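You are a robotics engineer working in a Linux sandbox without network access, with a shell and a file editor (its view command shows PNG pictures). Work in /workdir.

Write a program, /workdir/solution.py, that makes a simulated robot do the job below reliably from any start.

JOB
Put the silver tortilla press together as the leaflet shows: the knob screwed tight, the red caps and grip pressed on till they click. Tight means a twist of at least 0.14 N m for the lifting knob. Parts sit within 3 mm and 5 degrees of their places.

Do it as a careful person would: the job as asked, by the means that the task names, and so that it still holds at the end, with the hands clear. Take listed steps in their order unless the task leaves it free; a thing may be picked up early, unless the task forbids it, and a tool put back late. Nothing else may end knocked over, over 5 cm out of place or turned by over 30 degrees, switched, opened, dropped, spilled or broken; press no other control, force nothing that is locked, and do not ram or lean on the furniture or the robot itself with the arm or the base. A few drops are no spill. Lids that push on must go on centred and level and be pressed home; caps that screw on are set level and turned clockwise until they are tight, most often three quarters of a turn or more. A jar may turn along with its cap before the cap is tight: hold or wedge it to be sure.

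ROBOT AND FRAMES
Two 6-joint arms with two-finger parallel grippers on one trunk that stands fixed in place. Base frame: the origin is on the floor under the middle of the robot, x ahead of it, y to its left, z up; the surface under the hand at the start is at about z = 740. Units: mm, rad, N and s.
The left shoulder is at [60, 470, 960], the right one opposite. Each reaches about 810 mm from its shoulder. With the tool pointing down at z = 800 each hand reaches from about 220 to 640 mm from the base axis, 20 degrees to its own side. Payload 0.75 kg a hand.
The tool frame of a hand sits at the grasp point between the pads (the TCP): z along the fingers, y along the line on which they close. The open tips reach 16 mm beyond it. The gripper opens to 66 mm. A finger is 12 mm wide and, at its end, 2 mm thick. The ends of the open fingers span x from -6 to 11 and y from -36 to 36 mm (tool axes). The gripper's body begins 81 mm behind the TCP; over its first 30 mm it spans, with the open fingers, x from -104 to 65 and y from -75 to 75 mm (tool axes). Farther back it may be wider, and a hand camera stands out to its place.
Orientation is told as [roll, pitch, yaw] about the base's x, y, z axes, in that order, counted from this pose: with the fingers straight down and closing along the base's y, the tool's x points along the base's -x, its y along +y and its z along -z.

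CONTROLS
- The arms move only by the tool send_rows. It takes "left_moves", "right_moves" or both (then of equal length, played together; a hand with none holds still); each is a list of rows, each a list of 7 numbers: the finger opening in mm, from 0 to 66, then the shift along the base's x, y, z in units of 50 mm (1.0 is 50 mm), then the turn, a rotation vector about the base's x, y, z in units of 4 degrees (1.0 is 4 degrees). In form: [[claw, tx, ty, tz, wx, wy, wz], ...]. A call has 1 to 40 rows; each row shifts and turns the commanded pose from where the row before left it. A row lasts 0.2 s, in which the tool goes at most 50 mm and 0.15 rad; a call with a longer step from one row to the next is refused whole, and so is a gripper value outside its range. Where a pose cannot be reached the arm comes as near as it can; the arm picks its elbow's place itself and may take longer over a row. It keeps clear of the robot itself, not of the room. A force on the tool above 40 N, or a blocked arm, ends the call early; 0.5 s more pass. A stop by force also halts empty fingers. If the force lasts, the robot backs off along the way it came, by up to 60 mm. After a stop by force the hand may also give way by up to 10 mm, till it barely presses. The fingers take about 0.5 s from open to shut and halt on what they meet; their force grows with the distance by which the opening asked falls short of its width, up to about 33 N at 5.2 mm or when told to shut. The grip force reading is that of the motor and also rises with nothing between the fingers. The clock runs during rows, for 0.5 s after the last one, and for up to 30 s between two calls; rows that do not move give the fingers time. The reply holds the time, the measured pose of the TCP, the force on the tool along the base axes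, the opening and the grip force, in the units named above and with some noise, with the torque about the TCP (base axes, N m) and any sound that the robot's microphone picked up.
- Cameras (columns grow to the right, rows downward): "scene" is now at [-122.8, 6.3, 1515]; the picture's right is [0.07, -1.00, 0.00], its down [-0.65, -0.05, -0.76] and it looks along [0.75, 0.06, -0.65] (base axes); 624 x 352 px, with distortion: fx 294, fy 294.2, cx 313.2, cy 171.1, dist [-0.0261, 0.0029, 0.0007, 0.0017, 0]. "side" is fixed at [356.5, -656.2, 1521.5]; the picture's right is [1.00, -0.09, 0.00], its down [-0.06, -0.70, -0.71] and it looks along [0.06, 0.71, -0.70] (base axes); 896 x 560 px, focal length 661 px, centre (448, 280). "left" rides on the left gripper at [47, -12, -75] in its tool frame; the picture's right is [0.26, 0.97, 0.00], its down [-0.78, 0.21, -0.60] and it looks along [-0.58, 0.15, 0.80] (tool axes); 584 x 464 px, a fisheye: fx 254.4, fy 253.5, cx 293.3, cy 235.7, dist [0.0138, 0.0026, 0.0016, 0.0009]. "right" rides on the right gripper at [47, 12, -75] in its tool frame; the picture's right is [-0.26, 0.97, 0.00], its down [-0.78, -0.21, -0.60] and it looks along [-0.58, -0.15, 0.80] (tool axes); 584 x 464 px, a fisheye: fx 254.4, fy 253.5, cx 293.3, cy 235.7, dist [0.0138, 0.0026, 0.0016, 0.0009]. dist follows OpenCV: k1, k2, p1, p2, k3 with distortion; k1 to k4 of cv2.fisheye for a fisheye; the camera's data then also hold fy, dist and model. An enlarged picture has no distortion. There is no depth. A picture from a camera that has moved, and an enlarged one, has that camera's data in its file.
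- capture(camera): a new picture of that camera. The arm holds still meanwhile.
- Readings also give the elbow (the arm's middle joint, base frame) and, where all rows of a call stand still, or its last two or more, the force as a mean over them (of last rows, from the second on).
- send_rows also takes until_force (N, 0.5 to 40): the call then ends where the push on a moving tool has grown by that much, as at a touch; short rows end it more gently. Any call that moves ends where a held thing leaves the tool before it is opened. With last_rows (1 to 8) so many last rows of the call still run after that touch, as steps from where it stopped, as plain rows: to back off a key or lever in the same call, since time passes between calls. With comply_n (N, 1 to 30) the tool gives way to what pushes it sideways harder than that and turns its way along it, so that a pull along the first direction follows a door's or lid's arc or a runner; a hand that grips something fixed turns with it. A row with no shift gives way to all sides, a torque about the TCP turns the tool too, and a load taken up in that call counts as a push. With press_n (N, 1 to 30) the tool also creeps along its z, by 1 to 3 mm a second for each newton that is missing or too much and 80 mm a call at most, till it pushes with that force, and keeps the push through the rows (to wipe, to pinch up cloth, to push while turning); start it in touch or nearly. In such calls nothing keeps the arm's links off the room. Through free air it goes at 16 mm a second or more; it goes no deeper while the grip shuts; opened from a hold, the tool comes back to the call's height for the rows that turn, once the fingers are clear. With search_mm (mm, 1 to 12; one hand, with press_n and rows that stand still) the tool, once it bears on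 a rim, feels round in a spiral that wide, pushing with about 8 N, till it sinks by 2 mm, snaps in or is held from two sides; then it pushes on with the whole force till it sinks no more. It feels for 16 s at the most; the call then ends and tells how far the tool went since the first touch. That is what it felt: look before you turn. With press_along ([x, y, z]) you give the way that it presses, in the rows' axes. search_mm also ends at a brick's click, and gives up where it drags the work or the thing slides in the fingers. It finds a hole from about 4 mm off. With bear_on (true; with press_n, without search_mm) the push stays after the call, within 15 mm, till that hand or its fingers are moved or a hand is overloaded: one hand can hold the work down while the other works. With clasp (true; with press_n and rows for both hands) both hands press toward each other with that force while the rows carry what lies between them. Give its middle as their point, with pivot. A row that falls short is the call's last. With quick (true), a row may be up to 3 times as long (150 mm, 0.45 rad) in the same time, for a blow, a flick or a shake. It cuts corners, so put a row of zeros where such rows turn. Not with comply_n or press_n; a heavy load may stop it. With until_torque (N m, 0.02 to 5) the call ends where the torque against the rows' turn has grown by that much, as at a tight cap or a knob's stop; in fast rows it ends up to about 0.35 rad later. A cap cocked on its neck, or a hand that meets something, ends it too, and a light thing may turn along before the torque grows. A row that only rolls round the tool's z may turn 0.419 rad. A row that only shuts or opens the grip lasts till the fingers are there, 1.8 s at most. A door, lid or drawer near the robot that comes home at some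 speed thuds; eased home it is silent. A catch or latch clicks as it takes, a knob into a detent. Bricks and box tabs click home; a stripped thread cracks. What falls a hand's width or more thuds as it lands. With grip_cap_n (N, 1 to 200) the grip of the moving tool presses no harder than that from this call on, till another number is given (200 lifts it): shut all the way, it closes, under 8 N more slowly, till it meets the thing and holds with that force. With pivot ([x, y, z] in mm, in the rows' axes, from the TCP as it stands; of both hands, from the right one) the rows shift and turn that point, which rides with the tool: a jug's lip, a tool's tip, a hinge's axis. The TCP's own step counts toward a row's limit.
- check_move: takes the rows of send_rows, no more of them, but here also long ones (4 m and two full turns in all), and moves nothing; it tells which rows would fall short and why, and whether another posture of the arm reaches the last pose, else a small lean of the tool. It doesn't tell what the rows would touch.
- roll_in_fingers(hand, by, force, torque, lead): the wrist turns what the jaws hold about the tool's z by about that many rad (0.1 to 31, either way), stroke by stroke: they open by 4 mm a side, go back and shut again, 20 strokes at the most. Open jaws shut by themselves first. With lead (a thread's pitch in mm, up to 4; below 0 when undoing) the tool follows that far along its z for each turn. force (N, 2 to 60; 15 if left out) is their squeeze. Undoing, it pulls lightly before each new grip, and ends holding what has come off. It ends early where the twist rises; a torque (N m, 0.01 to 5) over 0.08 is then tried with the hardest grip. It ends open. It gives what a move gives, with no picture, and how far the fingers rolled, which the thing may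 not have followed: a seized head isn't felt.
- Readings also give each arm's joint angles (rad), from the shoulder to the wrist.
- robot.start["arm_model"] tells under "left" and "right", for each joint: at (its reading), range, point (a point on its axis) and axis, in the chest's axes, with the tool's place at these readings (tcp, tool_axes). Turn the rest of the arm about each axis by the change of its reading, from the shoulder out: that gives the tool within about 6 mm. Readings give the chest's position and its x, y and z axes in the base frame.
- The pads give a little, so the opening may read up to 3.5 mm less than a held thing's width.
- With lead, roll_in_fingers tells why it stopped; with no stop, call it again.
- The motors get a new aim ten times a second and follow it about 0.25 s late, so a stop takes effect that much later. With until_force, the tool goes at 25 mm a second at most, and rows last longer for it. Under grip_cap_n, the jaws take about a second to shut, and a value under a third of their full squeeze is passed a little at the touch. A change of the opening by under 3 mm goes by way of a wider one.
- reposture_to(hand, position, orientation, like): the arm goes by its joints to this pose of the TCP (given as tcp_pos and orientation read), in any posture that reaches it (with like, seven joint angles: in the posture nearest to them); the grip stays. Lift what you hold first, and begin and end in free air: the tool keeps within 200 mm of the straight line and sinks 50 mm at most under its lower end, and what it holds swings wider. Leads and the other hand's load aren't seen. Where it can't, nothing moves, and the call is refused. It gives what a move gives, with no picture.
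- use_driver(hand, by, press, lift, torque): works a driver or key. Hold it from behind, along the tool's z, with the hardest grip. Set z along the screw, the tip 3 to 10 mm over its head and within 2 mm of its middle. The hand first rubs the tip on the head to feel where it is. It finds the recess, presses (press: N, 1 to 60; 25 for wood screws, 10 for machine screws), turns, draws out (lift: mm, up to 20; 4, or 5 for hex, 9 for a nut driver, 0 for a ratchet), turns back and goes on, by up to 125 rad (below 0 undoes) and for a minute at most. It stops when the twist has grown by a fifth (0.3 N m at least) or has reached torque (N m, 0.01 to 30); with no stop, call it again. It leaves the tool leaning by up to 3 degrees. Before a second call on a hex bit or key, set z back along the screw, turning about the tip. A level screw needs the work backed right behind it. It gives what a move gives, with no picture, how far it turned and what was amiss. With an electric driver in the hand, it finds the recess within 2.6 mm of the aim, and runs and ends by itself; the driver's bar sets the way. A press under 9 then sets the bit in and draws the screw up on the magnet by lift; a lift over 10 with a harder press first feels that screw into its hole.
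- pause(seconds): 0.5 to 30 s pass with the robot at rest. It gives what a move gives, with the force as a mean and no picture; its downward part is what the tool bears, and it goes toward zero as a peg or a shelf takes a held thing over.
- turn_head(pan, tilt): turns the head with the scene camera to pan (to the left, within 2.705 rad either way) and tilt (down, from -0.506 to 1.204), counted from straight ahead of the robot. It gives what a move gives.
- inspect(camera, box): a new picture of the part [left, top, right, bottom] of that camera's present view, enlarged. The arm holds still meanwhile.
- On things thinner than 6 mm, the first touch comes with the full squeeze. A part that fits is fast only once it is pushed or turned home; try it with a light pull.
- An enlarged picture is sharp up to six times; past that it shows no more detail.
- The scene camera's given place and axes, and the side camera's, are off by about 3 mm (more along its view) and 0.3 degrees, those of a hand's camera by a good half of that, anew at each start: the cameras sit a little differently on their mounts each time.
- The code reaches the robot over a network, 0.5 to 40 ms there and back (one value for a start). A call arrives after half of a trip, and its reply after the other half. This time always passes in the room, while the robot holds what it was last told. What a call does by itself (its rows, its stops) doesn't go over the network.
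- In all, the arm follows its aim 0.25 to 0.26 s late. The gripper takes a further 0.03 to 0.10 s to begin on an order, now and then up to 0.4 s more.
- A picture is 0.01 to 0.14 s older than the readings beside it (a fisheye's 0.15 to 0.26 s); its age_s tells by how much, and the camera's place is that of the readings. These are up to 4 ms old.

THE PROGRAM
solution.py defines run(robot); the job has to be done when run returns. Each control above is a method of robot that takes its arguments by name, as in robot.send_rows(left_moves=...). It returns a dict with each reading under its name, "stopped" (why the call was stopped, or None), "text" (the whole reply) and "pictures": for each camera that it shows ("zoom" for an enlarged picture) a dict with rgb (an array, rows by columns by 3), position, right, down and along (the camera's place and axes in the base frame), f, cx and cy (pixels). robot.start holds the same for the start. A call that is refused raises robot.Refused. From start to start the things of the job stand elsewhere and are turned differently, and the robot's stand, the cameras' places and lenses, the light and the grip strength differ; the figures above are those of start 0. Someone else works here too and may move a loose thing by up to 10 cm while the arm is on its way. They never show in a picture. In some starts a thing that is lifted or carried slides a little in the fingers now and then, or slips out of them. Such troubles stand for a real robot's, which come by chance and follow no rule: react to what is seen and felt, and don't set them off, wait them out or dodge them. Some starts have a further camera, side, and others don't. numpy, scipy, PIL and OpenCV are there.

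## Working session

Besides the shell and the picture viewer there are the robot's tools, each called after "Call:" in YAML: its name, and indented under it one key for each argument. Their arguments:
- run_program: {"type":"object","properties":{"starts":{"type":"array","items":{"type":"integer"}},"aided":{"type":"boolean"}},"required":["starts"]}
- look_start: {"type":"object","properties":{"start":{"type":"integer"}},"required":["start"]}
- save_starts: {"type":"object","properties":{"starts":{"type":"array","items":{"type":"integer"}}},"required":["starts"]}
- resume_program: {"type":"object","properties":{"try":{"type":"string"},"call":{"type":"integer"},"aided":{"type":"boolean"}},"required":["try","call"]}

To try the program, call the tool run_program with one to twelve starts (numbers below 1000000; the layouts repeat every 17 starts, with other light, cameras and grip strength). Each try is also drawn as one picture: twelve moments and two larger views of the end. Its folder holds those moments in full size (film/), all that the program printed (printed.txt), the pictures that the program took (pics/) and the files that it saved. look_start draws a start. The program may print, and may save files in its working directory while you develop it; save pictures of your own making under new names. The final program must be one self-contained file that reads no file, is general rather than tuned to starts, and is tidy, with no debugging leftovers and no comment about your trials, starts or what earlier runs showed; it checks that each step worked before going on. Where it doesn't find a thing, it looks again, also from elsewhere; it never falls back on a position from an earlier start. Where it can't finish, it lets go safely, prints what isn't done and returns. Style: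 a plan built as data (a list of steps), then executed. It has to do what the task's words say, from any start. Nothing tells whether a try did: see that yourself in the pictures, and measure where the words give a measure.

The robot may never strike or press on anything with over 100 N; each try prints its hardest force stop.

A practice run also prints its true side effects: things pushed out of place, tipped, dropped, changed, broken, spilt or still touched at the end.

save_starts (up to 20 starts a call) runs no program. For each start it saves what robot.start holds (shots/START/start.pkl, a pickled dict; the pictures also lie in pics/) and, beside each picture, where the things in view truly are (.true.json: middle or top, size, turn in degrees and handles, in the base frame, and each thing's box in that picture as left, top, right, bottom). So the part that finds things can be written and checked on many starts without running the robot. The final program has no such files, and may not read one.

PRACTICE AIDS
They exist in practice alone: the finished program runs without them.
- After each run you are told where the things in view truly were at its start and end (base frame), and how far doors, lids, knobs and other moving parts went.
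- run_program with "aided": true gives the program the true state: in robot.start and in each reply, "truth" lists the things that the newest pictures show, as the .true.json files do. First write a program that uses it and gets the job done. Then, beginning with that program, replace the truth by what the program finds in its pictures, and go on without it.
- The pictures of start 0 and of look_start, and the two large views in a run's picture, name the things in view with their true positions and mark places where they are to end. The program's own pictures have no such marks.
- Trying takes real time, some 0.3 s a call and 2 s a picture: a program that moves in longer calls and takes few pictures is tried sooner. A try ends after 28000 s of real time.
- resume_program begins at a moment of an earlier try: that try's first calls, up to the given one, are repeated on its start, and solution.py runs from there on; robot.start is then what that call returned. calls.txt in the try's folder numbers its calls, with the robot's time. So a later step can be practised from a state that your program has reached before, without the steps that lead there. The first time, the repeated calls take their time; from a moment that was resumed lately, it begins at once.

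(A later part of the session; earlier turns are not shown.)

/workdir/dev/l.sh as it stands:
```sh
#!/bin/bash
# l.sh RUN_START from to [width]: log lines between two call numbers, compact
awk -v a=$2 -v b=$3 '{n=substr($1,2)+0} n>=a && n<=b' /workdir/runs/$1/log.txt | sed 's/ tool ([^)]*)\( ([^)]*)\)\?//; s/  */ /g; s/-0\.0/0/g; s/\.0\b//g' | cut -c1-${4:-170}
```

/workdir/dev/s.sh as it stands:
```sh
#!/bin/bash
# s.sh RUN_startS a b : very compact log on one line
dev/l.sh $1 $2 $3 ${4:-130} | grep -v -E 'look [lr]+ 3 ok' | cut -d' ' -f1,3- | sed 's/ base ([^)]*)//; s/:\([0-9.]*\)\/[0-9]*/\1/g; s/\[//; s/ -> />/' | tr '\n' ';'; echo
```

View /workdir/pics/a.png

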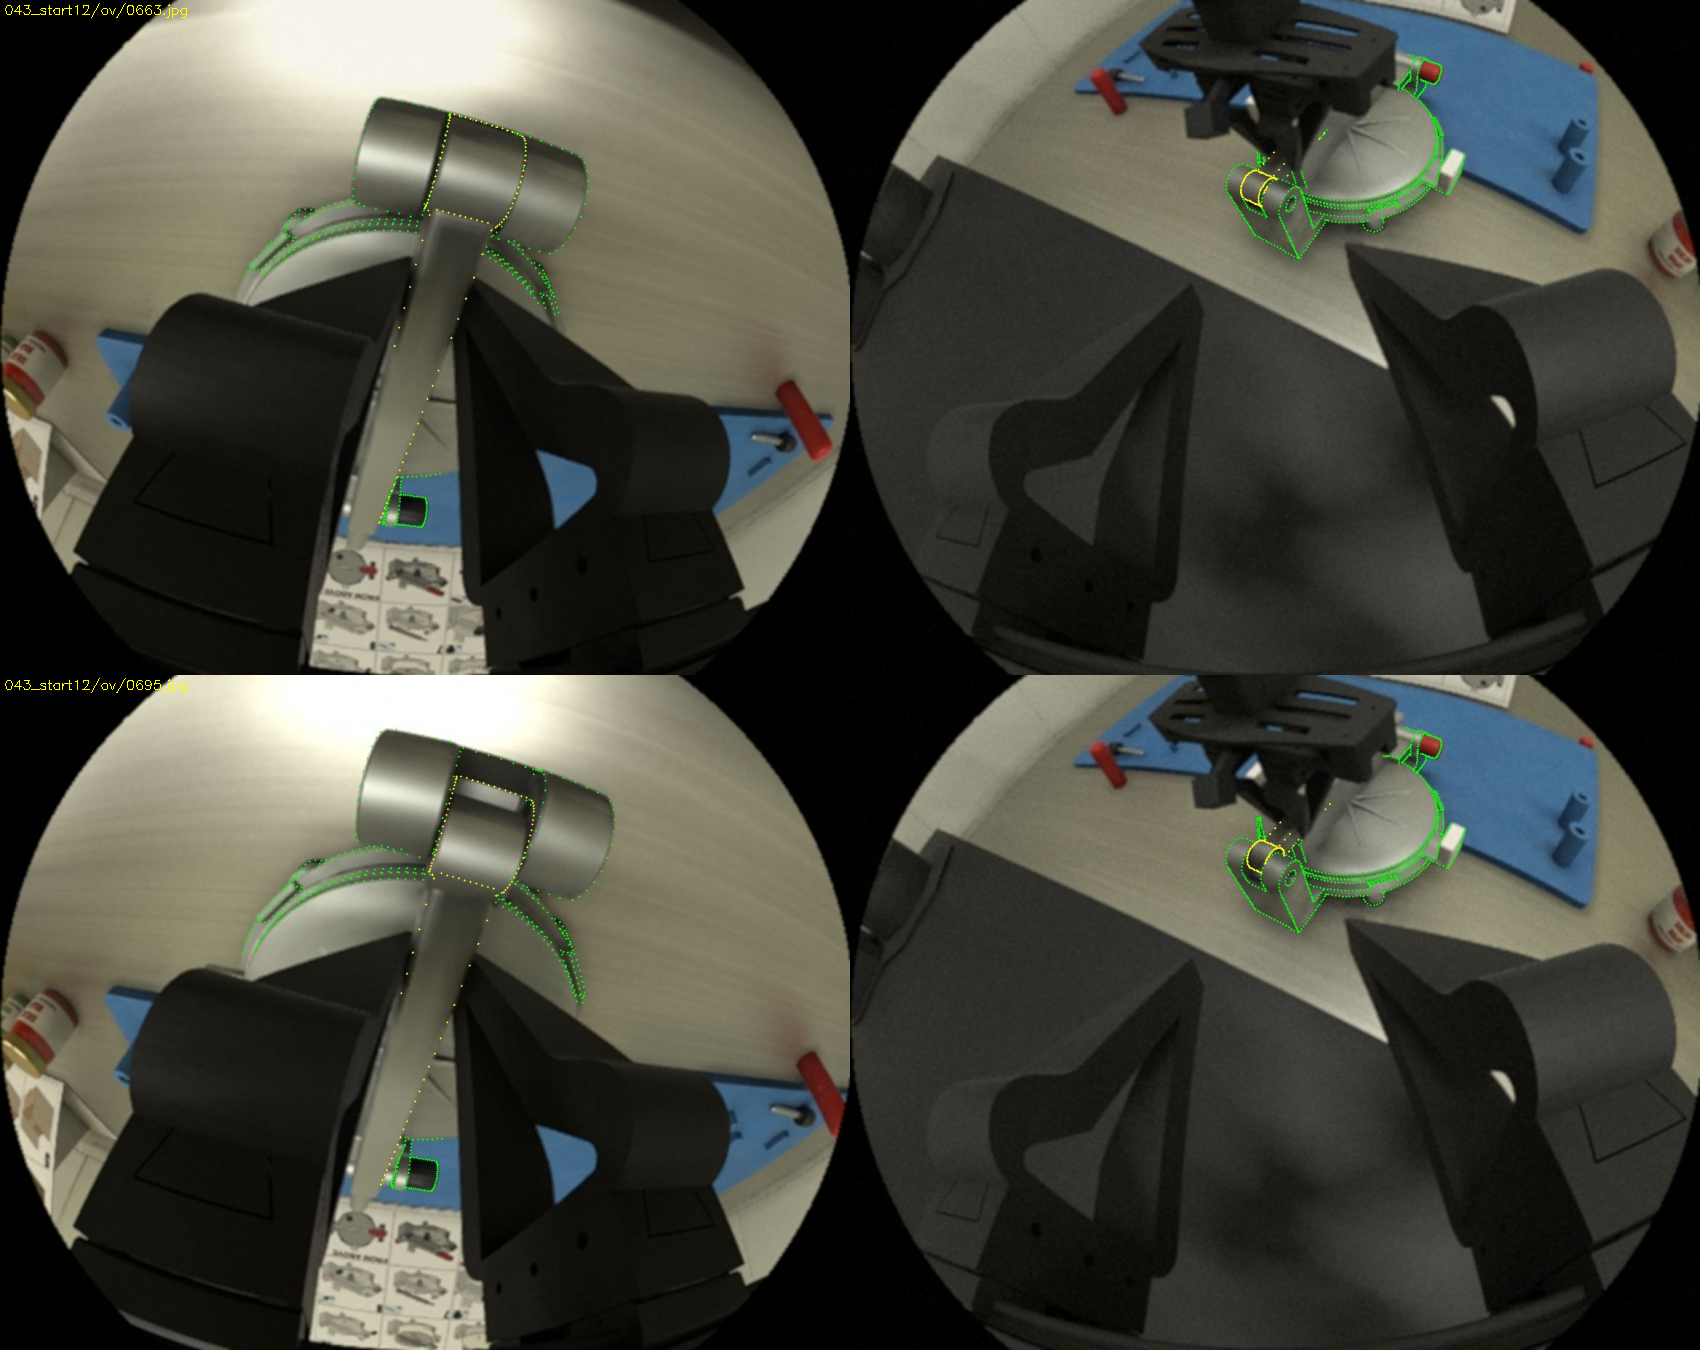

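```bash
cd /workdir && cat src/k_hand.py src/k_job.py
```

```text
class Trouble(Exception):
    """A step did not go as planned."""


class Unseen(Trouble):
    """A part does not show in the pictures where it should."""


class Hand(Arm):
    """An arm in the room: where its fingers truly are, what they hold, and how to move without touching things."""

    def __init__(self, robot, side, reply, room):
        self.wrist = Frame(np.eye(4))
        self.tool = Frame(np.eye(4), parent=self.wrist)
        self.fingers = [Frame(np.eye(4), parent=self.tool, solid=finger_solid(k)) for k in (1, -1)]
        self.palm = Frame(np.eye(4), parent=self.tool, solid=palm_solid())
        self.forearm = Frame(np.eye(4), solid=Solid(50.0).rod((0, 0, 0), Z, (-30, FOREARM + 30), 42).done())
        self.room, self.other, self.doubt = room, None, vec(4.0, 0.05)
        super().__init__(robot, side, reply)
        self.held = self.grasp = self.way_out = None
        self.mount = self.shot()[1].T
        self.home = self.posture(pose(rot(Z * 0.9 * self.chain.sign) @ DOWN, (270, -450 * self.chain.sign, 1040)))

    def read(self, reply):
        super().read(reply)
        self.room.hear(str(reply.get('heard')))
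        self.wrist.T = self.T
        elbow, _, axes, _ = self.chain.links(self.q)
        self.forearm.T = pose(axes, elbow)
        for finger, k in zip(self.fingers, (1, -1)):
            finger.T = pose(None, k * self.width / 2 * Y)

    @property
    def now(self):
        return self.tool.world

    def posture(self, T, spare=0.0):
        """The posture for a true pose of the tool, the wrist well bent; None if there is none with that much to spare."""
        T = T @ inv(self.tool.T)
        if self.chain.stretch(T) < 603 - 10 * spare:
            return next((q for q in self.chain.solve(T, 0.04 + 0.08 * spare) if q[4] > 0.2 + 0.1 * spare), None)

    def spheres(self, q, opening=None, load=None):
        """The arm, the hand and its load (points in the tool's frame) as spheres in the room."""
        elbow, wrist, _, T = self.chain.links(q)
        finger = FINGER + (0, (self.width if opening is None else opening) / 2, 0, 0)
        local = [finger, finger * (1, -1, 1, 1), PALM, [(*self.mount[:3, 3], 15)]]
        local = np.vstack(local + ([] if load is None else [load]))
        local[:, :3] = apply(T @ self.tool.T, local[:, :3])
        return np.vstack([local, as_spheres(np.linspace(wrist, elbow, 7), 40)])

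    def load(self):
        """What is held, as small spheres in the tool's frame."""
        if self.held is not None:
            return as_spheres(self.held.points(self.held.T), 1.0)

    def route(self, goal):
        """Postures by which the arm gets to the goal clear of everything, or None."""
        obstacles, other, load = self.room.obstacles(self.tool, self.other.tool), self.other.body(), self.load()

        def gap(q):
            s = self.spheres(q, max(self.width, self.claw), load)
            return min(gap_to(s, obstacles), gap_between(s, other) - 15)

        def span(a, b):
            return norm((b - a) * (600, 600, 450, 160, 220, 110))

        def free(a, b):
            s, whole = 0.0, span(a, b) + 1e-6
            while s < whole:
                q = a + (b - a) * s / whole
                spare = gap(q) - min([margin] + [g + margin / 230 * span(q, end) for end, g in ends])
                if spare < 0:
                    return False
                s += max(12.0, spare)
            return True

        def raised(q):
            T = self.chain.forward(q)
            found = [self.chain.near(shifted(T, d), q, 0.05) for d in (55 * Z, 110 * Z, -70 * T[:3, 2])]
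            return [p for p in found if p is not None] + [q + up for up in lifts]

        lifts = [vec(0, -0.16, 0, 0, 0.16, 0), vec(0, -0.32, 0.05, 0, 0.27, 0), vec(0, -0.55, 0.35, 0, 0.2, 0)]
        ways = [[]] + [[p] for q in (self.q, goal, (self.q + goal) / 2) for p in raised(q)]
        ways += [[a, *via, b] for a in raised(self.q) for b in raised(goal) for via in ([], [(a + b) / 2 + lifts[1]], [self.home])]
        ways.sort(key=lambda way: sum(map(span, [self.q] + way, way + [goal])))
        noise = np.random.default_rng(0).normal(size=(120, 2, 6)) * (0.3, 0.2, 0.3, 0.4, 0.3, 0.5) + lifts[1]
        detours = [[raised(self.q)[0], self.q + a, goal + b, raised(goal)[0]] for a, b in noise]
        for margin, tried in ((28, ways), (16, ways + detours), (7, ways + detours)):
            ends = [(q, min(gap(q), margin) - 4) for q in (self.q, goal)]
            for way in tried:
                way = [np.clip(q, LIMITS[:, 0] + (0.05, 0.05, 0.05, 0.05, 2.0, 0.05), LIMITS[:, 1] - 0.05) for q in way]
                if all(map(free, [self.q] + way, way + [goal])):
                    return way + [goal]

    def shapes(self):
        return self.fingers + [self.palm, self.forearm]

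    def body(self):
        return self.spheres(self.q, load=self.load())

    def forget(self):
        """How far the fingers lie from where they are read changes with the posture, all but their roll."""
        self.tool.T = pose(rot(rotvec(self.tool.T[:3, :3]) * (0.3, 0.3, 0.9)), 0.3 * self.tool.T[:3, 3])
        self.doubt = np.maximum(self.doubt, (4.0, 0.03))

    def carry_out(self, path, **options):
        if not self.follow(path, **options):
            raise Trouble(f'the {self.side} hand fell short ({self.reply["stopped"] or "out of reach"})')

    def travel(self, q, within):
        way = None if q is None else self.route(q)
        if way is None:
            raise Trouble(f'the {self.side} hand ' + ('cannot reach so far' if q is None else 'finds no free way'))
        self.carry_out(self.sweep(way))
        self.settle(q, within)

    def go(self, T, within=4.0):
        """Travels to a pose by a free way."""
        self.forget()
        self.travel(self.posture(T), within)

    def go_home(self):
        if norm(self.q - self.home) > 0.15:
            self.forget()
            self.travel(self.home, 25.0)

    def straight(self, poses, step, start=None):
        """Postures along straight ways through true poses of the tool, or None."""
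        path = []
        for T in poses:
            more = self.line(T @ inv(self.tool.T), step, 0.008 * step + 0.02, path[-1] if path else start)
            if more is None:
                return None
            path += more
        return path

    def slide(self, *poses, step=15.0, within=None, point=(0, 0, 0), touching=False):
        path = self.straight(poses, step)
        if path is None:
            raise Trouble(f'the {self.side} hand cannot follow a straight way')
        self.carry_out(path, still=1 if within else 0, touching=touching)
        if within:
            self.settle(path[-1], within, point)

    def pinch(self, grasp, **options):
        """Shuts the fingers and checks that they meet the part."""
        self.grasp = grasp
        self.grip(0, **options)
        if not self.feels():
            raise Trouble(f'the {self.side} fingers shut to {self.width:.0f} mm, not {grasp.width:.0f}')

    def feels(self):
        return -5.0 < self.width - self.grasp.width < 3.5

    def let_go(self, distance=45.0):
        """Opens the fingers and draws them off what they pinched."""
        self.relax()
        self.grip(min(66, self.grasp.width + 14))
        self.held = self.grasp = self.way_out = None
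        self.slide(back(self.now, distance))

    def shot(self):
        """A picture of the hand's camera, with its frame."""
        view = View(self.robot.capture(camera=self.side)['pictures'][self.side])
        return view, Frame(inv(self.T) @ view.T, parent=self.tool)
def take(hand, part, hold):
    """Goes to a part, looking twice on the way, and pinches it."""
    hand.claw, before = hold.opening, back(part.world @ hold.T, 50)
    higher = shifted(before, 40 * Z * (1.2 + before[2, 2]))
    hand.go(higher if part.parent is None and hand.posture(higher, 0.5) is not None else before)
    look([hand], [part], LOST)
    hand.way_out = -45 * hand.now[:3, 2]
    hand.slide(back(part.world @ hold.T, 22), within=1.5)
    look([hand], [part])
    hand.slide(part.world @ hold.T, step=10.0, within=1.0)
    hand.pinch(hold.grasp)


def own(hand, part, hold):
    """From now on the pinched part goes with the hand."""
    part.attach(hand.tool, inv(hold.grasp.T))
    hand.held, part.seat = part, None


def draw(hand, poses, force):
    """Slides the held part through poses of its own, leading with the force that this takes."""
    tools = [T @ inv(hand.held.T) for T in poses]
    hand.exert = hand.exert * Z + force * unit((tools[-1] - hand.now)[:3, 3] * (1, 1, 0))
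    hand.slide(*tools, step=12.0, touching=True)


def release(hand, T):
    """Leaves the held part loose, where it rests at about T."""
    part = hand.held
    part.attach(None, T)
    hand.let_go()
    look([hand], [part], LOST)


def pick(hand, part, hold):
    lift = lift_of(part)
    hand.other.go_home()
    take(hand, part, hold)
    own(hand, part, hold)
    if hold.drag is not None:
        draw(hand, [hold.drag @ hold.turn], 0.4 * part.kind.weight)
    hand.exert, hand.way_out = part.kind.weight * Z, None
    hand.slide(shifted(hand.now, lift), step=10.0, within=4.0)
    look([hand], [part])


def put(hand, T):
    """Sets the held part down at T."""
    def tool(height):
        return shifted(T, height * Z) @ inv(hand.held.T)

    hand.go(tool(45))
    with suppress(Unseen):
        look([hand], [hand.held])
    hand.slide(tool(10), step=12.0, within=2.0)
    hand.slide(tool(-8), step=4.0, touching=True)
    release(hand, T)


class Job:
    """The hands, the parts, and the moving of parts about the bench."""

    def __init__(self, robot):
        self.robot, self.room = robot, Room()
        self.hands = [Hand(robot, side, robot.start, self.room) for side in ('left', 'right')]
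        self.hands[0].other, self.hands[1].other = self.hands[::-1]
        self.head = Head(robot, self.room)
        self.room.parts = [Part(kind) for kind in (BASE, UPPER, LOWER, LEVER, PIN, PIN, GRIP, KNOB, CAP, CAP)]
        self.base, self.upper = self.room.parts[:2]
        self.base.seat, self.station = BASE_SEAT, None

    def seated(self, seat):
        return next((part for part in self.room.parts if part.seat is seat), None)

    def loose(self):
        return [part for part in self.room.parts if part.seat is None and part.parent is None]

    def obstacles(self, *without):
        return self.room.obstacles(*without, *(hand.tool for hand in self.hands))

    def fixtures(self):
        """The obstacles that cannot be moved aside."""
        return self.obstacles(self.base, *(p for p in self.loose() if not self.room.in_holder(p.kind, p.T)))

    def zone(self):
        """The patch of the bench that is kept free for building."""
        return [shadow(apply(self.base.T if self.station is None else self.station, WORKSPACE))]

    def go_home(self):
        for hand in sorted(self.hands, key=lambda h: -h.now[2, 3]):
            hand.go_home()

    def survey(self):
        """Finds the base and all loose parts; what the head misses from three bearings, the hands look for."""
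        self.go_home()
        missing, seen = [self.base] + self.loose(), False
        for pan in (0.15, -0.2, 0.5):
            if missing and self.head.overlook(pan):
                seen = True
                for part in missing:
                    self.head.locate(part)
                missing = [part for part in missing if not part.found]
        if not seen:
            raise Trouble('the parts board is not in sight')
        for hand, x, y in [(h, x, -h.chain.sign * y) for h in self.hands for y in (80, 330) for x in (330, 520)]:
            if missing:
                missing = self.search(hand, vec(x, y, TABLE), missing)
        self.go_home()
        if missing:
            raise Trouble(f'the {missing[0].name} is nowhere to be seen')

    def search(self, hand, spot, parts):
        """Looks for parts with a hand's camera from high above a spot; gives those that it does not see."""
        T = lookout(hand, spot, Z, hand.other.spheres(hand.other.home), 200)
        if T is None:
            return parts
        hand.other.go_home()
        hand.go(T, 20.0)
        hand.read(self.robot.pause(seconds=0.5))
        view = true_view(hand.shot())
        for part in parts:
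            for T in candidates([view], self.room, part)[:4]:
                best = examine(view, self.room, part, T, hand.shapes())
                if best.score > 0.8 * part.kind.score and not part.found:
                    part.T, part.found = best.T, True
        return [part for part in parts if not part.found]

    def glance(self, part):
        """Has the nearer hand look at a part from above; tells whether it could."""
        hand = min(self.hands, key=lambda h: norm(h.chain.shoulder - part.middle))
        hand.other.go_home()
        T = lookout(hand, part.middle, Z, hand.other.body(), 50 + 0.7 * part.solid.radius)
        if T is not None:
            hand.go(T, 10.0)
            look([hand], [part], LOST)
        return T is not None

    def look_over(self):
        """Has both hands look at the press, each from its own side."""
        self.go_home()
        eyes, spot = [], apply(self.base.T, 40 * Z)
        for hand in self.hands:
            T = lookout(hand, spot, Z - 0.7 * hand.chain.sign * Y, hand.other.body(), 130)
            if T is not None:
                hand.go(T, 10.0)
                eyes.append(hand)
        if not eyes:
            raise Trouble('no hand can look at the press')
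        look(eyes, [self.base], LOST)

    def goals(self, seat):
        """The holds that can put a part into its seat."""
        base = self.base.T if self.station is None else self.station
        for spare in (1.0, 0.4):
            found = seat_holds(self.hands, seat, base, self.fixtures(), spare)
            if found:
                break
        return found

    def small(self, but):
        return [p for p in self.loose() if p.kind.round and p not in but and not self.room.in_holder(p.kind, p.T)]

    def picks(self, part, zone, busy=()):
        """The holds that lift a part, once the small parts in its way are moved aside and it is slid within reach."""
        for attempt in range(6):
            found = picks_of(self.hands, part, self.obstacles())
            if found:
                return found
            small = self.small([part, *busy])
            bare = self.obstacles(*small)
            blocked = picks_of(self.hands, part, bare)
            slide = None if blocked else cheapest(slides_of(self.hands, part, self.obstacles()).values())
            if slide is not None:
                slide.hand.other.go_home()
                take(slide.hand, part, slide)
                own(slide.hand, part, slide)
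                draw(slide.hand, [slide.drag], 0.4 * part.kind.weight)
                release(slide.hand, pose(part.world[:3, :3], (*part.world[:2, 3], slide.drag[2, 3])))
                continue
            hold = cheapest((blocked or slides_of(self.hands, part, bare)).values())
            if hold is not None:
                low = hold.spheres[hold.spheres[:, 2] - hold.spheres[:, 3] < 780, :3]
                lane = [shadow(low, part.points(), part.points(hold.drag))]
                blocker = min(small, key=lambda p: apart(lane, p.points()))
                self.park(blocker, zone + lane + [shadow(blocker.points())], [part, *busy])
            elif attempt > 1 or not self.glance(part):
                break
        raise Trouble(f'no hand can pick up the {part.name}')

    def hop(self, part, picks, goals, zone):
        plan = next_hop(self.room, part, picks, goals, zone)
        if plan is None:
            return False
        hold, T, there = plan
        pick(hold.hand, part, hold)
        put(hold.hand, T @ there.turn)
        return True

    def next_seat(self, kind):
        return next(seat for seat in SEATS if seat.kind is kind and self.seated(seat) is None)

    def park(self, part, zone, busy=(), ready=False):
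        """Moves a part out of a zone, if possible to where it can be picked up for its seat without more ado.

        ready: it has to lie so, even if it is out of the zone already."""
        goals = None
        for _ in range(5):
            clear = self.room.in_holder(part.kind, part.T) or outside(zone, part.kind, part.T)
            if clear and not ready:
                return
            goals = goals or self.goals(self.next_seat(part.kind))
            picks = self.picks(part, zone, busy)
            if clear and (not goals or any(key in goals and picks[key].drag is None for key in picks)):
                return
            if not self.hop(part, picks, goals, zone):
                if clear:
                    return
                if not self.hop(part, picks, {}, zone):
                    break
        raise Trouble(f'there is no place to set the {part.name} aside')

    def clear(self, zone, but=None):
        """Moves all parts out of a zone, but for those that stand in their holders."""
        for part in sorted(self.loose(), key=lambda p: (p.kind.weight, p.middle[0])):
            if part is not but:
                self.park(part, zone)

    def fetch(self, seat):
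        """Picks up a part for a seat, by way of other hands and grasps if need be; gives the hold for the seat."""
        self.clear(self.zone())
        goals = self.goals(seat)
        if not goals:
            raise Trouble(f'no hand can put the {seat.kind.name} in its place')
        shoulder = cheapest(goals.values()).hand.chain.shoulder
        part = min((p for p in self.loose() if p.kind is seat.kind),
                   key=lambda p: norm(p.middle - shoulder) + 300 * (p.kind is CAP) * (1 - p.T[2, 2]))
        for _ in range(5):
            picks = self.picks(part, self.zone())
            key = min((k for k in picks if k in goals), key=lambda k: picks[k].cost + goals[k].cost, default=None)
            if key is not None:
                pick(key[0], part, picks[key])
                return goals[key]
            if not self.hop(part, picks, goals, []):
                break
        raise Trouble(f'the {part.name} cannot be grasped the way that its place needs')

    def put_away(self, hand):
        """Sets a held part down on a free spot, or else where it is."""
        part, key = hand.held, (hand, hand.grasp)
        obstacles = self.obstacles()
        for zone in (self.zone(), []):
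            for T in rests(self.room, part, [hand], zone, 6):
                hold = best_hold(*key, part.kind, T, 45 * Z, obstacles, reach=LAY_REACH)
                if hold is not None:
                    return put(hand, T @ hold.turn)
        raise Trouble(f'there is no place to put the {part.name} down')

    def lower(self, hand):
        """Lowers a held part straight down till it or the hand meets something, and lets it go."""
        body, obstacles, part = hand.body(), self.obstacles(), hand.held
        drop = next(d for d in range(0, 600, 3) if gap_to(body - (0, 0, d, 0), obstacles) < -3)
        with suppress(Trouble):
            hand.slide(shifted(hand.now, -drop * Z), step=6.0, touching=True)
        part.attach(None)
        part.seen_close = False
        hand.let_go()

    def free_hand(self, hand):
        """Gets a hand out of whatever it was doing."""
        part = hand.held
        if part is not None and (part is self.base or not hand.feels() or part.seat is not None):
            part.attach(None) if part.seat in (None, BASE_SEAT) else part.attach(self.seated(part.seat.on), part.seat.T)
            part.seen_close, hand.held = False, None
        if hand.held is None and hand.grasp is not None:
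            hand.let_go()
        elif hand.way_out is not None:
            way_out, hand.way_out = hand.way_out, None
            hand.slide(shifted(hand.now, way_out), step=6.0, touching=True)

    def recover(self):
        """After trouble, leaves the hands empty and clear."""
        for hand in sorted(self.hands, key=lambda h: h.held is not None):
            hand.exert, hand.wring = hand.exert * Z, 0.0
            with suppress(Trouble, self.robot.Refused):
                self.free_hand(hand)
        for hand in sorted(self.hands, key=lambda h: h.held is not None):
            for rid in (self.put_away, self.put_away, self.put_away, self.lower, self.lower):
                with suppress(Trouble, self.robot.Refused):
                    if hand.grasp is not None:
                        self.free_hand(hand)
                    if hand.held is not None:
                        rid(hand)
                    hand.go_home()
```

```bash
cd /workdir && cat src/k_plan.py
```

```text
HEAVY, LIFT_REACH, LAY_REACH = 3.0, 508.0, 545.0


class Hold:
    """A hand's grasp of a part at some pose: the part's turn under it, its cost and the room that the arm takes up."""

    def __init__(self, hand, grasp, turn, opening, cost, spheres):
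        self.hand, self.grasp, self.turn, self.opening = hand, grasp, turn, opening
        self.T, self.cost, self.spheres = turn @ grasp.T, cost, spheres
        self.drag = self.helper = None


def cheapest(options):
    return min(options, key=lambda option: option.cost, default=None)


def strain(hand, poses, postures):
    """How awkward the poses are for the arm and for its camera."""
    q, stretch = np.array(postures), max(hand.chain.stretch(T) for T in poses)
    return ((max(0, stretch - 555) / 30) ** 2 + 6 * max(0, 0.55 - q[:, 4].min()) + 3 * max(0, np.abs(q[:, [3, 5]]).max() - 2.5)
            + 0.1 * abs(q[0, 3]) + 0.03 * abs(q[0, 5]) + 2 * max(0, poses[0][2, :3] @ hand.mount[:3, 2] + 0.35))


def best_hold(hand, grasp, kind, T, way, obstacles, play=22.0, roll=0.15, reach=LIFT_REACH, spare=1.0, skew=0):
    """The best turn of a grasp on a part at T, for the hand to come in and to move on by the way; or None.

    skew: the fingers come in turned by so many degrees, and turn the part as they shut."""
    options, best, opening = [], None, min(66.0, grasp.width + play)
    pinch = pose(None, apply(grasp.T, PINCH))
    turns = np.array([pinch @ turn(a) @ inv(pinch) for a in (skew, -skew)]) if skew else kind.turns
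    tools = T @ turns @ grasp.T
    for i in np.flatnonzero((tools[:, 2, 2] < -0.2) & (np.abs(tools[:, 2, 1]) < roll)):
        poses = [tools[i], back(tools[i], 50), shifted(tools[i], way)]
        burden = hand.chain.leverage(tools[i]) * (kind.weight > HEAVY)
        if burden < reach and hand.chain.stretch(tools[i]) < 615:
            postures = [hand.posture(A, spare) for A in poses]
            if all(q is not None for q in postures) and np.ptp(postures, axis=0).max() < 1.2:
                options.append((strain(hand, poses, postures) + grasp.cost + max(0, burden - 490) / 8, i, postures))
    for cost, i, postures in sorted(options, key=lambda option: option[0]):
        if best is not None and cost + 0.35 > best.cost:
            break
        spheres = [hand.spheres(postures[0], opening)]
        gap = gap_to(spheres[0], obstacles, 6.0)
        if gap > 0.5:
            spheres += [hand.spheres(q, opening) for q in postures[1:]]
            gap = gap_to(np.vstack(spheres[1:]), obstacles, gap)
        if gap > 0.5:
            spheres = np.vstack(spheres)
            cost += 2 / (gap + 1) + (14 - gap_to(spheres[spheres[:, 3] > 14], obstacles, 14.0)) / 7
            if best is None or cost < best.cost:
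                best = Hold(hand, grasp, turns[i], opening, cost, spheres)
    return best


def all_holds(hands, grasps, kind, T, way, obstacles, **options):
    """The possible holds by their (hand, grasp)."""
    found = {(hand, grasp): best_hold(hand, grasp, kind, T, way, obstacles, **options) for hand in hands for grasp in grasps}
    return {key: hold for key, hold in found.items() if hold is not None}


def unrolled(kind, T):
    """The same pose of a lying round part, rolled about its axis so that its y axis is level."""
    if not kind.round or abs(T[2, 2]) > 0.9:
        return T
    return pose(tool_frame(T[:3, 2], np.cross(Z, T[:3, 2])), T[:3, 3])


def lift_of(part):
    """How far a part is raised when it is picked up: a standing pin has to clear its socket."""
    return Z * (70 if part.kind is PIN and part.world[2, 2] > 0.9 else 45)


def drags(hand, part, obstacles):
    """Poses to which a part can be slid, straight and towards the hand's side, shortest first; each with its test."""
    T, beside = part.world, [o for o in obstacles if o[1] is not part.solid]
    toward = unit((hand.chain.shoulder - T[:3, 3]) * (1, 1, 0))
    moves = [(far + 0.4 * abs(swerve) + abs(yaw), far, swerve, yaw) for far in range(30, 320, 20)
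             for swerve in both_ways(0, 17, 35, 52, 70) for yaw in both_ways(0, 25, 50)]

    def test(end, steps):
        return cache(lambda: all(gap_to(as_spheres(part.points(between(T, end, s)) + 9 * Z, 7 * min(1, 2 * s)), beside, 1.0) > 0
                                 for s in np.linspace(1, 0, steps, endpoint=False)))

    ends = [(cost / 150, shifted(pose(rot(Z * np.radians(yaw)) @ T[:3, :3], T[:3, 3]), far * turn(swerve)[:3, :3] @ toward), far)
            for cost, far, swerve, yaw in sorted(moves)]
    return [(cost, end, test(end, far // 20 + 2)) for cost, end, far in ends]


def picks_of(hands, part, obstacles):
    """The holds by which a part can be lifted; a heavy one that lies far out is first dragged nearer."""
    kind, T, way = part.kind, unrolled(part.kind, part.world), lift_of(part)
    part.attach(part.parent, T if part.parent is None else part.T)
    found = all_holds(hands, kind.grasps, kind, T, way, obstacles, reach=np.inf)
    if kind.weight < HEAVY:
        return found or all_holds(hands, kind.grasps, kind, T, way, obstacles, play=11.0, spare=0.4)
    beside = [o for o in obstacles if o[1] is not part.solid]
    options = {hand: drags(hand, part, obstacles) for hand in {hand for hand, _ in found}}
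    for (hand, grasp), hold in list(found.items()):
        if hand.chain.leverage(T @ hold.T) > LIFT_REACH:
            hold.cost -= (hand.chain.leverage(T @ hold.T) - 490) / 8
            for cost, end, free in options[hand]:
                if hand.chain.leverage(end @ hold.T) < LIFT_REACH - 15 and free() \
                        and all(best_hold(hand, grasp, kind, between(T, end, s), way, beside, reach=np.inf) for s in (1, 0.5)):
                    hold.cost, hold.drag = hold.cost + 1 + cost, end
                    break
            else:
                del found[hand, grasp]
    return found


def slides_of(hands, part, obstacles):
    """Holds that cannot lift a part but slide it to where it can be grasped well."""
    kind, T, room = part.kind, part.world, hands[0].room
    beside = [o for o in obstacles if o[1] is not part.solid]

    def slides(hand, holds, reach):
        for cost, end, free in drags(hand, part, obstacles) if holds else []:
            if room.inward(end[:3, 3]) > 30 and min(hand.chain.stretch(end @ g.T) for g in kind.grasps) < 555 and free() \
                    and all_holds([hand], kind.grasps, kind, end, lift_of(part), beside + [(inv(end), kind.solid)], reach=reach):
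                found = {key: hold for key, hold in holds.items() if best_hold(*key, kind, end, 0 * Z, beside, roll=0.3, reach=np.inf)}
                for hold in found.values():
                    hold.cost, hold.drag = hold.cost + cost, end
                if found:
                    return found
        return {}

    for skew in (0, 14, 26):
        holds = {hand: all_holds([hand], kind.hauls, kind, T, 0 * Z, obstacles, play=22 + skew / 2, roll=0.3, reach=np.inf,
                                 spare=0.5, skew=skew) for hand in hands}
        for reach in (LIFT_REACH + 20, np.inf):
            found = {key: hold for hand in hands for key, hold in slides(hand, holds[hand], reach).items()}
            if found:
                return found
    return {}


def outside(zone, kind, T, margin=8.0):
    """Whether a part at T leaves the zone free; hands reach over low parts, but not over a standing grip."""
    points = apply(T, kind.points)
    return apart(zone, points[::3]) > margin + 85 * (points[:, 2].max() > 810)


def rests(room, part, hands, zone, count):
    """Free resting poses for a part outside a zone, at so many places that lie well for all of the hands."""
    kind, obstacles, found, taken = part.kind, room.obstacles(part), [], []
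    places = room.places(20.0)
    cost = sum((np.linalg.norm((places - h.chain.shoulder)[:, :2], axis=1) - 400) ** 2 for h in hands) \
        + 30 * np.linalg.norm(places - part.middle, axis=1)
    ring = as_spheres(np.zeros((1, 3)), 17 if kind.solid.radius > 60 else 30)
    for place in places[np.argsort(cost)]:
        if all(norm(place - other) > 55 for other in taken) and apart(zone, [place]) > 15 \
                and gap_to(ring + (*(place + Z * (ring[0, 3] + 1)), 0), obstacles, 1.0) > 0:
            for stand in kind.stands(30, [tilt for tilt in kind.tilts if tilt < 180 or part.world[2, 2] < -0.9]):
                T = unrolled(kind, shifted(stand, place))
                points = part.points(T) * (1, 1, 0) + Z * (place[2] + ring[0, 3] + 1)
                if (place[2] == TABLE or room.inward(points).min() > 14) and outside(zone, kind, T, 24) \
                        and gap_to(as_spheres(points, ring[0, 3]), obstacles, 1.0) > 0:
                    found.append(T)
                    taken = [p for p in taken if p is not place] + [place]
            if len(taken) == count:
                break
    return found


def next_hop(room, part, picks, goals, zone):
    """The pick, the resting pose and the hold there that bring a part nearest to being picked by one of the goal holds.

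    Its last rest lies outside the zone. Without goals, any rest outside the zone will do."""
    kind, obstacles = part.kind, room.obstacles(part, *(h.tool for hand, _ in picks for h in (hand, hand.other)))
    first = cheapest(picks.values()).hand
    both = (first, first.other)
    places = [T for hands in (both[:1], both[1:], both) for T in rests(room, part, hands, zone, 4 * len(hands))]
    last = len(places)

    @cache
    def hold(i, key):
        return best_hold(*key, kind, places[i], 45 * Z, obstacles + [(inv(places[i]), kind.solid)])

    def toll(i):
        """Lying round parts may roll."""
        return 4 * (kind.round and abs(places[i][2, 2]) < 0.9) + norm(places[i][:3, 3] - part.middle) / 600

    value = {key: goal.cost for key, goal in goals.items()}
    for level in range(3):
        onward = {i: [hold(i, key).cost + value[key] for key in value if hold(i, key)] if goals else [0]
                  for i in range(len(places) if level else last)}
        onward = {i: min(costs) + toll(i) for i, costs in onward.items() if costs}
        ways = [(picks[key].cost + hold(i, key).cost + cost, i, key) for i, cost in onward.items() for key in picks if hold(i, key)]
        if ways:
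            _, i, key = min(ways, key=lambda way: way[0])
            return picks[key], places[i], hold(i, key)
        for key in [(hand, grasp) for hand in both for grasp in kind.grasps if (hand, grasp) not in value]:
            costs = [hold(i, key).cost + cost + 3 for i, cost in onward.items() if hold(i, key)]
            value.update({key: min(costs)} if costs else {})
        places += rests(room, part, both, [], 5) if zone and level == 0 else []


class Seat:
    """Where a part belongs, as a pose on the part of another seat, with z pointing the way out.

    play: how far the seated part can shift and turn about its tip. mouth: how far out it first meets the other part.
    hover: from how far out it comes in. slants: those of the grasps that can put it there, each with a cost.
    backed: the other hand has to hold the part that it goes on. spot and views: what the other hand's camera watches, and from where."""

    def __init__(self, kind, on, T, play, hover, mouth, slants=None, tip=(0, 0, 0), backed=False, spot=None, views=(Z,)):
        self.kind, self.on, self.T, self.play, self.tip = kind, on, T, play, np.array(tip, float)
        self.hover, self.mouth, self.backed, self.views = hover, mouth, backed, np.array(views)
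        self.grasps = {g: slants[g.slant] if slants else 0 for g in kind.grasps if not g.cost and (not slants or g.slant in slants)}
        self.on_base = T if on is None else on.on_base @ T
        self.spot = apply(self.on_base, self.tip + mouth * Z) if spot is None else np.array(spot, float)


def pin_seat(y, z):
    return Seat(PIN, BASE_SEAT, pose(rot(Y * -np.pi / 2), (35.8, y, z)), (1.5, 1.5, 3, 0.03, 0.03, 0), 80, 60, {-48: 2, -60: 0, -75: 0},
                views=[vec(-0.2, k, 0.9) for k in (1, -1)])


def cap_seat(pin):
    return Seat(CAP, pin, pose(rot(X * np.pi), 11.3 * Z), (0.5, 0.5, 3, 0.01, 0.01, 0), 36, 11.5, dict.fromkeys(SLANTS[:7], 0),
                backed=True)


BASE_SEAT = Seat(BASE, None, np.eye(4), None, 0, 0)
LOWER_SEAT = Seat(LOWER, BASE_SEAT, pose(None, DISC_Z * Z), (1.5, 1.5, 0.4, 0.004, 0.004, 0.05), 55, 5, spot=(0, 0, 30))
UPPER_SEAT = Seat(UPPER, BASE_SEAT, pose(None, (0, -0.4, 31.6)), (1, 1.4, 0.6, 0.005, 0.005, 0.03), 58, 24,
                  tip=(0, 110.4, 11.7), views=[vec(k * 0.4, 0.4, 1) for k in (1, -1)])
HINGE_PIN = pin_seat(FORK, HINGE_Z)
HINGE_CAP = cap_seat(HINGE_PIN)
KNOB_SEAT = Seat(KNOB, UPPER_SEAT, pose(None, STUD), (0.5, 0.5, 4, 0.01, 0.01, 0), 34, 11.9, {0: 0})
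LEVER_SEAT = Seat(LEVER, BASE_SEAT, pose(rot(X * -0.01), (0, -FORK, PIVOT_Z)), (1, 2, 1, 0.015, 0.03, 0.03), 55, 24,
                  views=[vec(k * 0.7, -0.1, 1) for k in (1, -1)])
PIVOT_PIN = pin_seat(-FORK, PIVOT_Z)
PIVOT_CAP = cap_seat(PIVOT_PIN)
GRIP_SEAT = Seat(GRIP, LEVER_SEAT, pose(rot(X * -np.pi / 2), 164.5 * Y), (0.5, 0.5, 3, 0.01, 0.01, 0), 55, 35.5, backed=True)
SEATS = [BASE_SEAT, LOWER_SEAT, UPPER_SEAT, HINGE_PIN, HINGE_CAP, KNOB_SEAT, LEVER_SEAT, PIVOT_PIN, PIVOT_CAP, GRIP_SEAT]


def seat_holds(hands, seat, base, obstacles, spare=1.0):
    """The holds that put a part into its seat when the base stands at that pose, the press built up to there."""
    obstacles = obstacles + [(inv(base @ s.on_base), s.kind.solid) for s in SEATS[:SEATS.index(seat) + 1]]
    T, options = base @ seat.on_base, dict(play=15.0, roll=0.9, reach=LAY_REACH + 15 * (1 - spare), spare=spare)
    found = all_holds(hands, seat.grasps, seat.kind, T, seat.hover * T[:3, 2], obstacles, **options)
    for hold in found.values():
        hold.cost += seat.grasps[hold.grasp]
    if seat.backed and found:
        kind = seat.on.kind
        helpers = all_holds({hand.other for hand, _ in found}, kind.grasps[:11], kind, base @ seat.on.on_base, 0 * Z, obstacles, **options)
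        for key, hold in list(found.items()):
            hold.helper = next((h for h in sorted(helpers.values(), key=lambda h: h.cost)
                                if h.hand is not hold.hand and gap_between(h.spheres, hold.spheres) > 22), None)
            if hold.helper is None:
                del found[key]
            else:
                hold.cost += hold.helper.cost
    return found


def lookout(hand, point, sides, busy, nearest=85):
    """A free pose from which the hand's camera sees a point, from one of the sides and past the busy spheres; or None."""
    obstacles, options, best = hand.room.obstacles(hand.tool, hand.other.tool), [], (np.inf, None)
    for side in (rot(Z * a) @ X for a in np.arange(18) * np.pi / 9):
        for R in (tool_frame(lean(tilt, side), np.cross(Z, side)) @ rot(Z * k * np.pi / 2) for tilt in (15, 35, 55) for k in range(4)):
            for distance in nearest + vec(0, 45, 90):
                T = pose(R, point - distance * R[:, 2])
                eye = apply(T, hand.mount[:3, 3])
                options.append((3 * (1 - (unit(sides) @ unit(eye - point)).max()) + distance / 200, T, eye))
    for cost, T, eye in sorted(options, key=lambda option: option[0]):
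        q = hand.posture(T, 1.0) if cost < best[0] else None
        sight = np.c_[np.linspace(eye, point + 40 * unit(eye - point), 10), np.linspace(0, 10, 10)]
        if q is not None and gap_between(sight, busy) > 0:
            spheres, cost = hand.spheres(q, 66), cost + 0.3 * strain(hand, [T], [q])
            if cost < best[0] and gap_between(spheres, busy) > 40 and gap_to(spheres, obstacles) > 25:
                best = cost, T
    return best[1]
```

```bash
cd /workdir && for s in 2 4 8 9 10 11; do echo "== $s"; grep -E 'take|pinched|TROUBLE|draw|put|haul|STEP' runs/043_start$s/log.txt | sed '/STEP 1 /,$d' | grep -v -E 'xxx' | sed 's/ [0-9]*\/[0-9]*\]//; s/  */ /g; s/-0\.0/0/g; s/\.0\b//g; s/ off (.*//; s/ @.*//; s/\[//' | tr '\n' ';' | cut -c1-1500; echo; done
```

```text
== 2
4 STEP 0 set the base where both hands reach it;28 take left grip (628,300,752 y-5 t0) s48 c0.9;38 pinched w23;41 put (355,264,752 y90 t90);52 take left knob (350,111,740 y-1 t0) s0 c0.3;61 pinched w28.3;64 put (296,215,740 y-45 t0);75 take right cap (483,-30,752 y14 t0) s-20 c0.5;85 pinched w20.7;88 put (354,-244,740 y60 t0);99 take right upper plate (622,-46,752 y-94 t1) s58 c12.8;112 TROUBLE the right fingers shut to 16 mm, not 12;128 take right upper plate (620,-45,752 y-94 t1) s58 c12.8;139 TROUBLE the right fingers shut to 16 mm, not 12;155 take right upper plate (618,-43,752 y-94 t1) s58 c12.8;159 TROUBLE the upper plate is not where it should be;179 take right upper plate (538,-58,752 y-94 t1) s30 c2.7;191 pinched w11.8;191 draw to (389,-73,752 y-94 t1);192 drawn (386,-74,750 y-94 t0);196 put (290,-100,740 y180 t0);206 take right upper plate (291,-99,740 y179 t1) s-15 c0.7;216 pinched w11.8;219 put (293,-329,740 y-60 t0);230 take right pin (509,-191,752 y30 t1) s-48 c0.4;240 pinched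 w20.7;243 put (371,216,744 y-120 t83);253 take right pin (449,-189,752 y-14 t1) s-60 c0.4;265 pinched w20.7;268 put (257,64,744 y-30 t83);280 take left pin (258,66,744 y-33 t84) s75 c0.4;290 pinched w20.7;293 put (237,264,744 y30 t83);304 haul e-1 raised False w718 to (365,-56,0 y-90 t0);304 take left base (571,163,753 y-90 t1) s0 c2.3;313 pinched w47.9;321 hauled (362,-57,746 y-90 t6);

== 4
4 STEP 0 set the base where both hands reach it;32 take left grip (429,387,752 y2 t0) s-40 c0.3;44 pinched w23.2;47 put (460,627,740 y-30 t0);57 take left cap (463,-81,752 y2 t0) s-40 c0.8;72 pinched w21.3;76 put (536,112,752 y-150 t0);87 take right upper plate (568,-108,752 y-90 t1) s30 c2.2;91 TROUBLE the upper plate is not where it should be;111 take left cap (538,111,752 y-150 t1) s-20 c0.5;125 pinched w20.5;128 put (432,366,752 y0 t0);139 take right upper plate (607,-25,752 y-89 t1) s58 c12.4;151 TROUBLE the right fingers shut to 15 mm, not 12;167 take right upper plate (606,-25,753 y-88 t1) s58 c12.1;176 TROUBLE the right fingers shut to 15 mm, not 12;192 take right upper plate (606,-26,753 y-88 t1) s58 c11.7;203 TROUBLE the right fingers shut to 16 mm, not 12;219 take right upper plate (605,-26,753 y-87 t1) s58 c11.5;232 TROUBLE the right fingers shut to 15 mm, not 12;

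== 8
4 STEP 0 set the base where both hands reach it;27 take left grip (334,106,753 y3 t91) s-60 c1.2;31 TROUBLE the grip lies another way round;44 take left grip (404,112,752 y-178 t90) s-60 c0.5;57 TROUBLE the left fingers shut to 35 mm, not 24;74 take left grip (413,123,751 y-177 t90) s-60 c0.5;88 pinched w23.8;92 put (300,-189,752 y90 t90);105 take right cap (379,32,740 y31 t0) s20 c0.4;118 pinched w20.9;121 put (240,-108,740 y180 t0);133 take left upper plate (625,56,752 y178 t1) s30 c18.6;144 TROUBLE the left fingers shut to 15 mm, not 12;160 take left upper plate (624,52,752 y176 t1) s30 c20;164 TROUBLE the upper plate is not where it should be;184 take left upper plate (634,108,752 y176 t1) s40 c17;195 TROUBLE the left fingers shut to 15 mm, not 12;

== 9
4 STEP 0 set the base where both hands reach it;29 take left grip (356,129,740 y2 t0) s0 c0.3;38 pinched w23.1;41 put (418,648,740 y30 t0);52 take right cap (375,-34,740 y9 t0) s0 c0.3;65 pinched w20.5;68 put (290,-152,740 y60 t0);78 take right upper plate (566,-5,752 y-90 t1) s50 c11.1;87 TROUBLE the right fingers shut to 15 mm, not 12;103 take right upper plate (566,-3,752 y-90 t1) s50 c11.4;117 pinched w15;117 draw to (457,-18,752 y-65 t1);118 drawn (456,-18,751 y-64 t1);126 TROUBLE no hand can pick up the upper plate;139 TROUBLE the base cannot be brought to where both hands reach it;151 TROUBLE the base cannot be brought to where both hands reach it;163 TROUBLE the base cannot be brought to where both hands reach it;

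== 10
4 STEP 0 set the base where both hands reach it;27 take left knob (470,22,752 y8 t0) s-20 c0.4;37 pinched w28;40 put (304,136,740 y-60 t0);52 take right cap (363,-88,740 y4 t0) s0 c0.3;66 pinched w20.8;69 put (352,-244,740 y45 t0);80 take right upper plate (628,-133,751 y2 t0) s40 c18;91 TROUBLE the right fingers shut to 15 mm, not 12;107 take right upper plate (629,-134,752 y1 t0) s30 c13.8;117 TROUBLE the right fingers shut to 15 mm, not 12;133 take right upper plate (629,-133,752 y2 t0) s30 c14.1;142 TROUBLE the right fingers shut to 15 mm, not 12;158 take right upper plate (631,-130,752 y5 t0) s30 c18.9;169 pinched w14.8;169 draw to (491,-76,752 y-20 t0);170 drawn (493,-74,758 y-21 t1);178 take right upper plate (494,-72,752 y-17 t1) s15 c2.1;188 pinched w11.6;188 draw to (385,-87,752 y-17 t1);189 drawn (383,-87,752 y-17 t1);194 put (305,-339,740 y30 t0);206 take right pin (511,-190,752 y-12 t1) s-48 c0.4;216 pinched w20.8;219 put (259,19,744 y-30 t83);230 take left pin (259,21,745 y-32 t84) s90 c0.3;244 pinched w20.8;247 put (258,178,744 y30 t83);259 take right pin (450,-192,752 y-0 t1) s75 c1.9;271 pinched w20.8;274 put (293,-102,744 y90 t83);286 take left pin (293,-100,744 y91 t84) s-75 c0.3;297 pinched w20.4;300 put (258,237,744 y30 t83);311 haul e-1 raised False w710 to (365,-56,0 y-90 t0);311 take left base (573,157,752 y-90 t0) s0 c2.8;321 pinched w47.6;329 hauled (358,-63,746 y-92 t6);

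== 11
4 STEP 0 set the base where both hands reach it;27 take right grip (363,57,740 y6 t0) s-20 c0.4;44 pinched w23.2;48 put (248,-238,740 y45 t0);60 take left knob (419,102,752 y-4 t0) s0 c0.3;72 pinched w27.8;75 put (444,266,752 y-30 t0);86 take right cap (421,-77,752 y0 t0) s0 c0.3;98 pinched w20;101 put (427,-115,752 y-45 t0);111 take right upper plate (587,0,752 y93 t0) s-50 c11.2;124 pinched w32;124 draw to (478,-13,752 y118 t0);125 drawn (481,-13,751 y117 t0);133 TROUBLE no hand can pick up the upper plate;146 take right grip (243,-234,739 y45 t0) s0 c0.3;157 pinched w23;160 put (248,-76,740 y60 t0);171 take left grip (248,-75,740 y60 t0) s-20 c0.4;180 pinched w23.5;183 put (348,265,740 y-30 t0);194 take left cap (425,-116,752 y-45 t1) s40 c1.4;205 pinched w21.2;208 put (346,164,740 y60 t0);220 take right upper plate (479,-12,752 y117 t0) s-30 c1.8;232 pinched w11.7;232 draw to (432,-64,752 y117 t0);233 drawn (433,-63,753 y116 t1);238 put (325,-307,740 y60 t0);250 haul e1 raised False w731 to (395,-37,0 y90 t0);251 take left base (619,198,752 y89 t0) s-15 c0.9;264 pinched w48.1;265 TROUBLE the left hand fell short (stopped in row 8 (left hand): the held thing left the tool; the commanded pose is now the measured one);289 haul e1 raised False w383 to (376,-11,0 y109 t0);289 take left base (596,175,752 y107 t0) s0 c6.7;299 pinched w48.1;307 hauled (367,-15,746 y109 t6);320 haul e-1 raised False w124 to (350,-33,0 y90 t0);320 take right base (370,-10,746 y110 t6) s-58 c8.6;332
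```

```bash
cd /workdir && grep STEP runs/043_start0/log.txt | cut -c1-40 | tr '\n' ';'; echo; dev/s.sh 043_start0 905 975 190
```

```text
[4 2/6] STEP 0 set the base where both h;[240 340/959] STEP 1 lay the lower plate;[305 409/1084] STEP 2 lay the upper plat;[357 465/1196] STEP 3 push a pin through;[401 520/1290] STEP 4 press a cap on the;[469 596/1456] STEP 5 set the knob on it;[526 667/1566] STEP 6 screw the knob tig;[648 894/1925] STEP 7 centre the upper p;[654 906/1942] STEP 8 lay the lever betw;[706 964/2055] STEP 9 push a pin through;[751 1025/2156] STEP 10 press a cap on t;[820 1104/2318] STEP 11 press the grip o;[968 1266/2639] STEP 12 look the press o;
905 push (2.6 0 28)>(4.7 -1.9 35.7);908 error (4.7 -1.8 34.7) mid (5.7 -2.8 34.7);913 steer (-2.6 0 38.5)>(-3.1 -3.2 39.5);914 push (-2.6 0 29.5)>(-0.9 -1.7 35.3);917 error (-1.2 -0.9 36.3) mid (-0.7 -1.3 36.3);919 steer (0 2.6 38.5)>(0.1 2.9 38.4);920 push (0 2.6 28.4)>(3.5 0.7 35.5);923 error (3.2 0.5 35.1) mid (5.4 -1.8 35);928 steer (0 -2.6 38.5)>(0.6 -4.9 38.9);929 push (0 -2.6 28.9)>(2.2 -3.9 36.5);932 error (2 -3.5 35) mid (2 -3.8 35);937 steer (4.6 0 38.5)>(4.6 -0.9 39.8);938 push (4.6 0 29.8)>(6.6 -2.7 34.2);939 push (3.9 0 24.2)>(6.7 -1.9 25.5);940 push (2.5 0 15.5)>(6.3 -1.4 16.8);941 push (2.1 0 13)>(5 3.5 11.9);944 error (5.1 5.2 12.4) mid (6.4 5.1 12.4);945 squeeze 3>(3.2 5.1 8.8) False;946 squeeze 6>(1.2 6 4.5) False;947 squeeze 9>(1 6.7 2.5) False;948 squeeze 12>(1.2 7 2.4) False;949 squeeze 15>(1.3 7.5 2.2) False;950 squeeze 18>(1.6 7.8 2) False;951 squeeze 21>(2.4 8.2 1.8) False;952 squeeze 24>(2.6 8.9 0.8) False;953 squeeze 27>(3.1 8.7 0.3) False;954 squeeze 30>(3.9 9 -1.1) False;955 squeeze 3>(5 8.1 -1.1) False;958 error (0.4 7.9 -2.5) mid (1.1 10.4 -2.6);959 squeeze 1>(-2.7 4.5 -4.9) True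;968 look rl 15 ok base0.56 upper0.50 lower0.72 lever0.64 pin0.88 pin0.76 grip0.08 knob0.49 cap0.67 cap0.86 (-0.4 -0.5 0.6) ;968 left; misfits upper(1.6 0.3) lower(0.9 0.2) lever(2.4 1.4) pin(1.9 0.1) pin(0.3 0.8) grip(1.5 0.9) knob(0.5 0.2) cap(1.3 0.1) cap(1.3 0);968 STEP 12 look the press over;975 look lr 32 ok base0.40 upper0.44 lower0.55 lever0.49 pin0.08 pin0.15 grip0.12 knob0.41 cap0.71 cap0.79 (-3.5 3.9 0.2) ;975 over; misfits upper(1.5 0.3) lower(1.9 0) lever(5.2 2.7) pin(0.9 0.4) pin(2 0.5) grip(0.5 0.1) knob(0.5 0.1) cap(0.5 0) cap(1 0);
```

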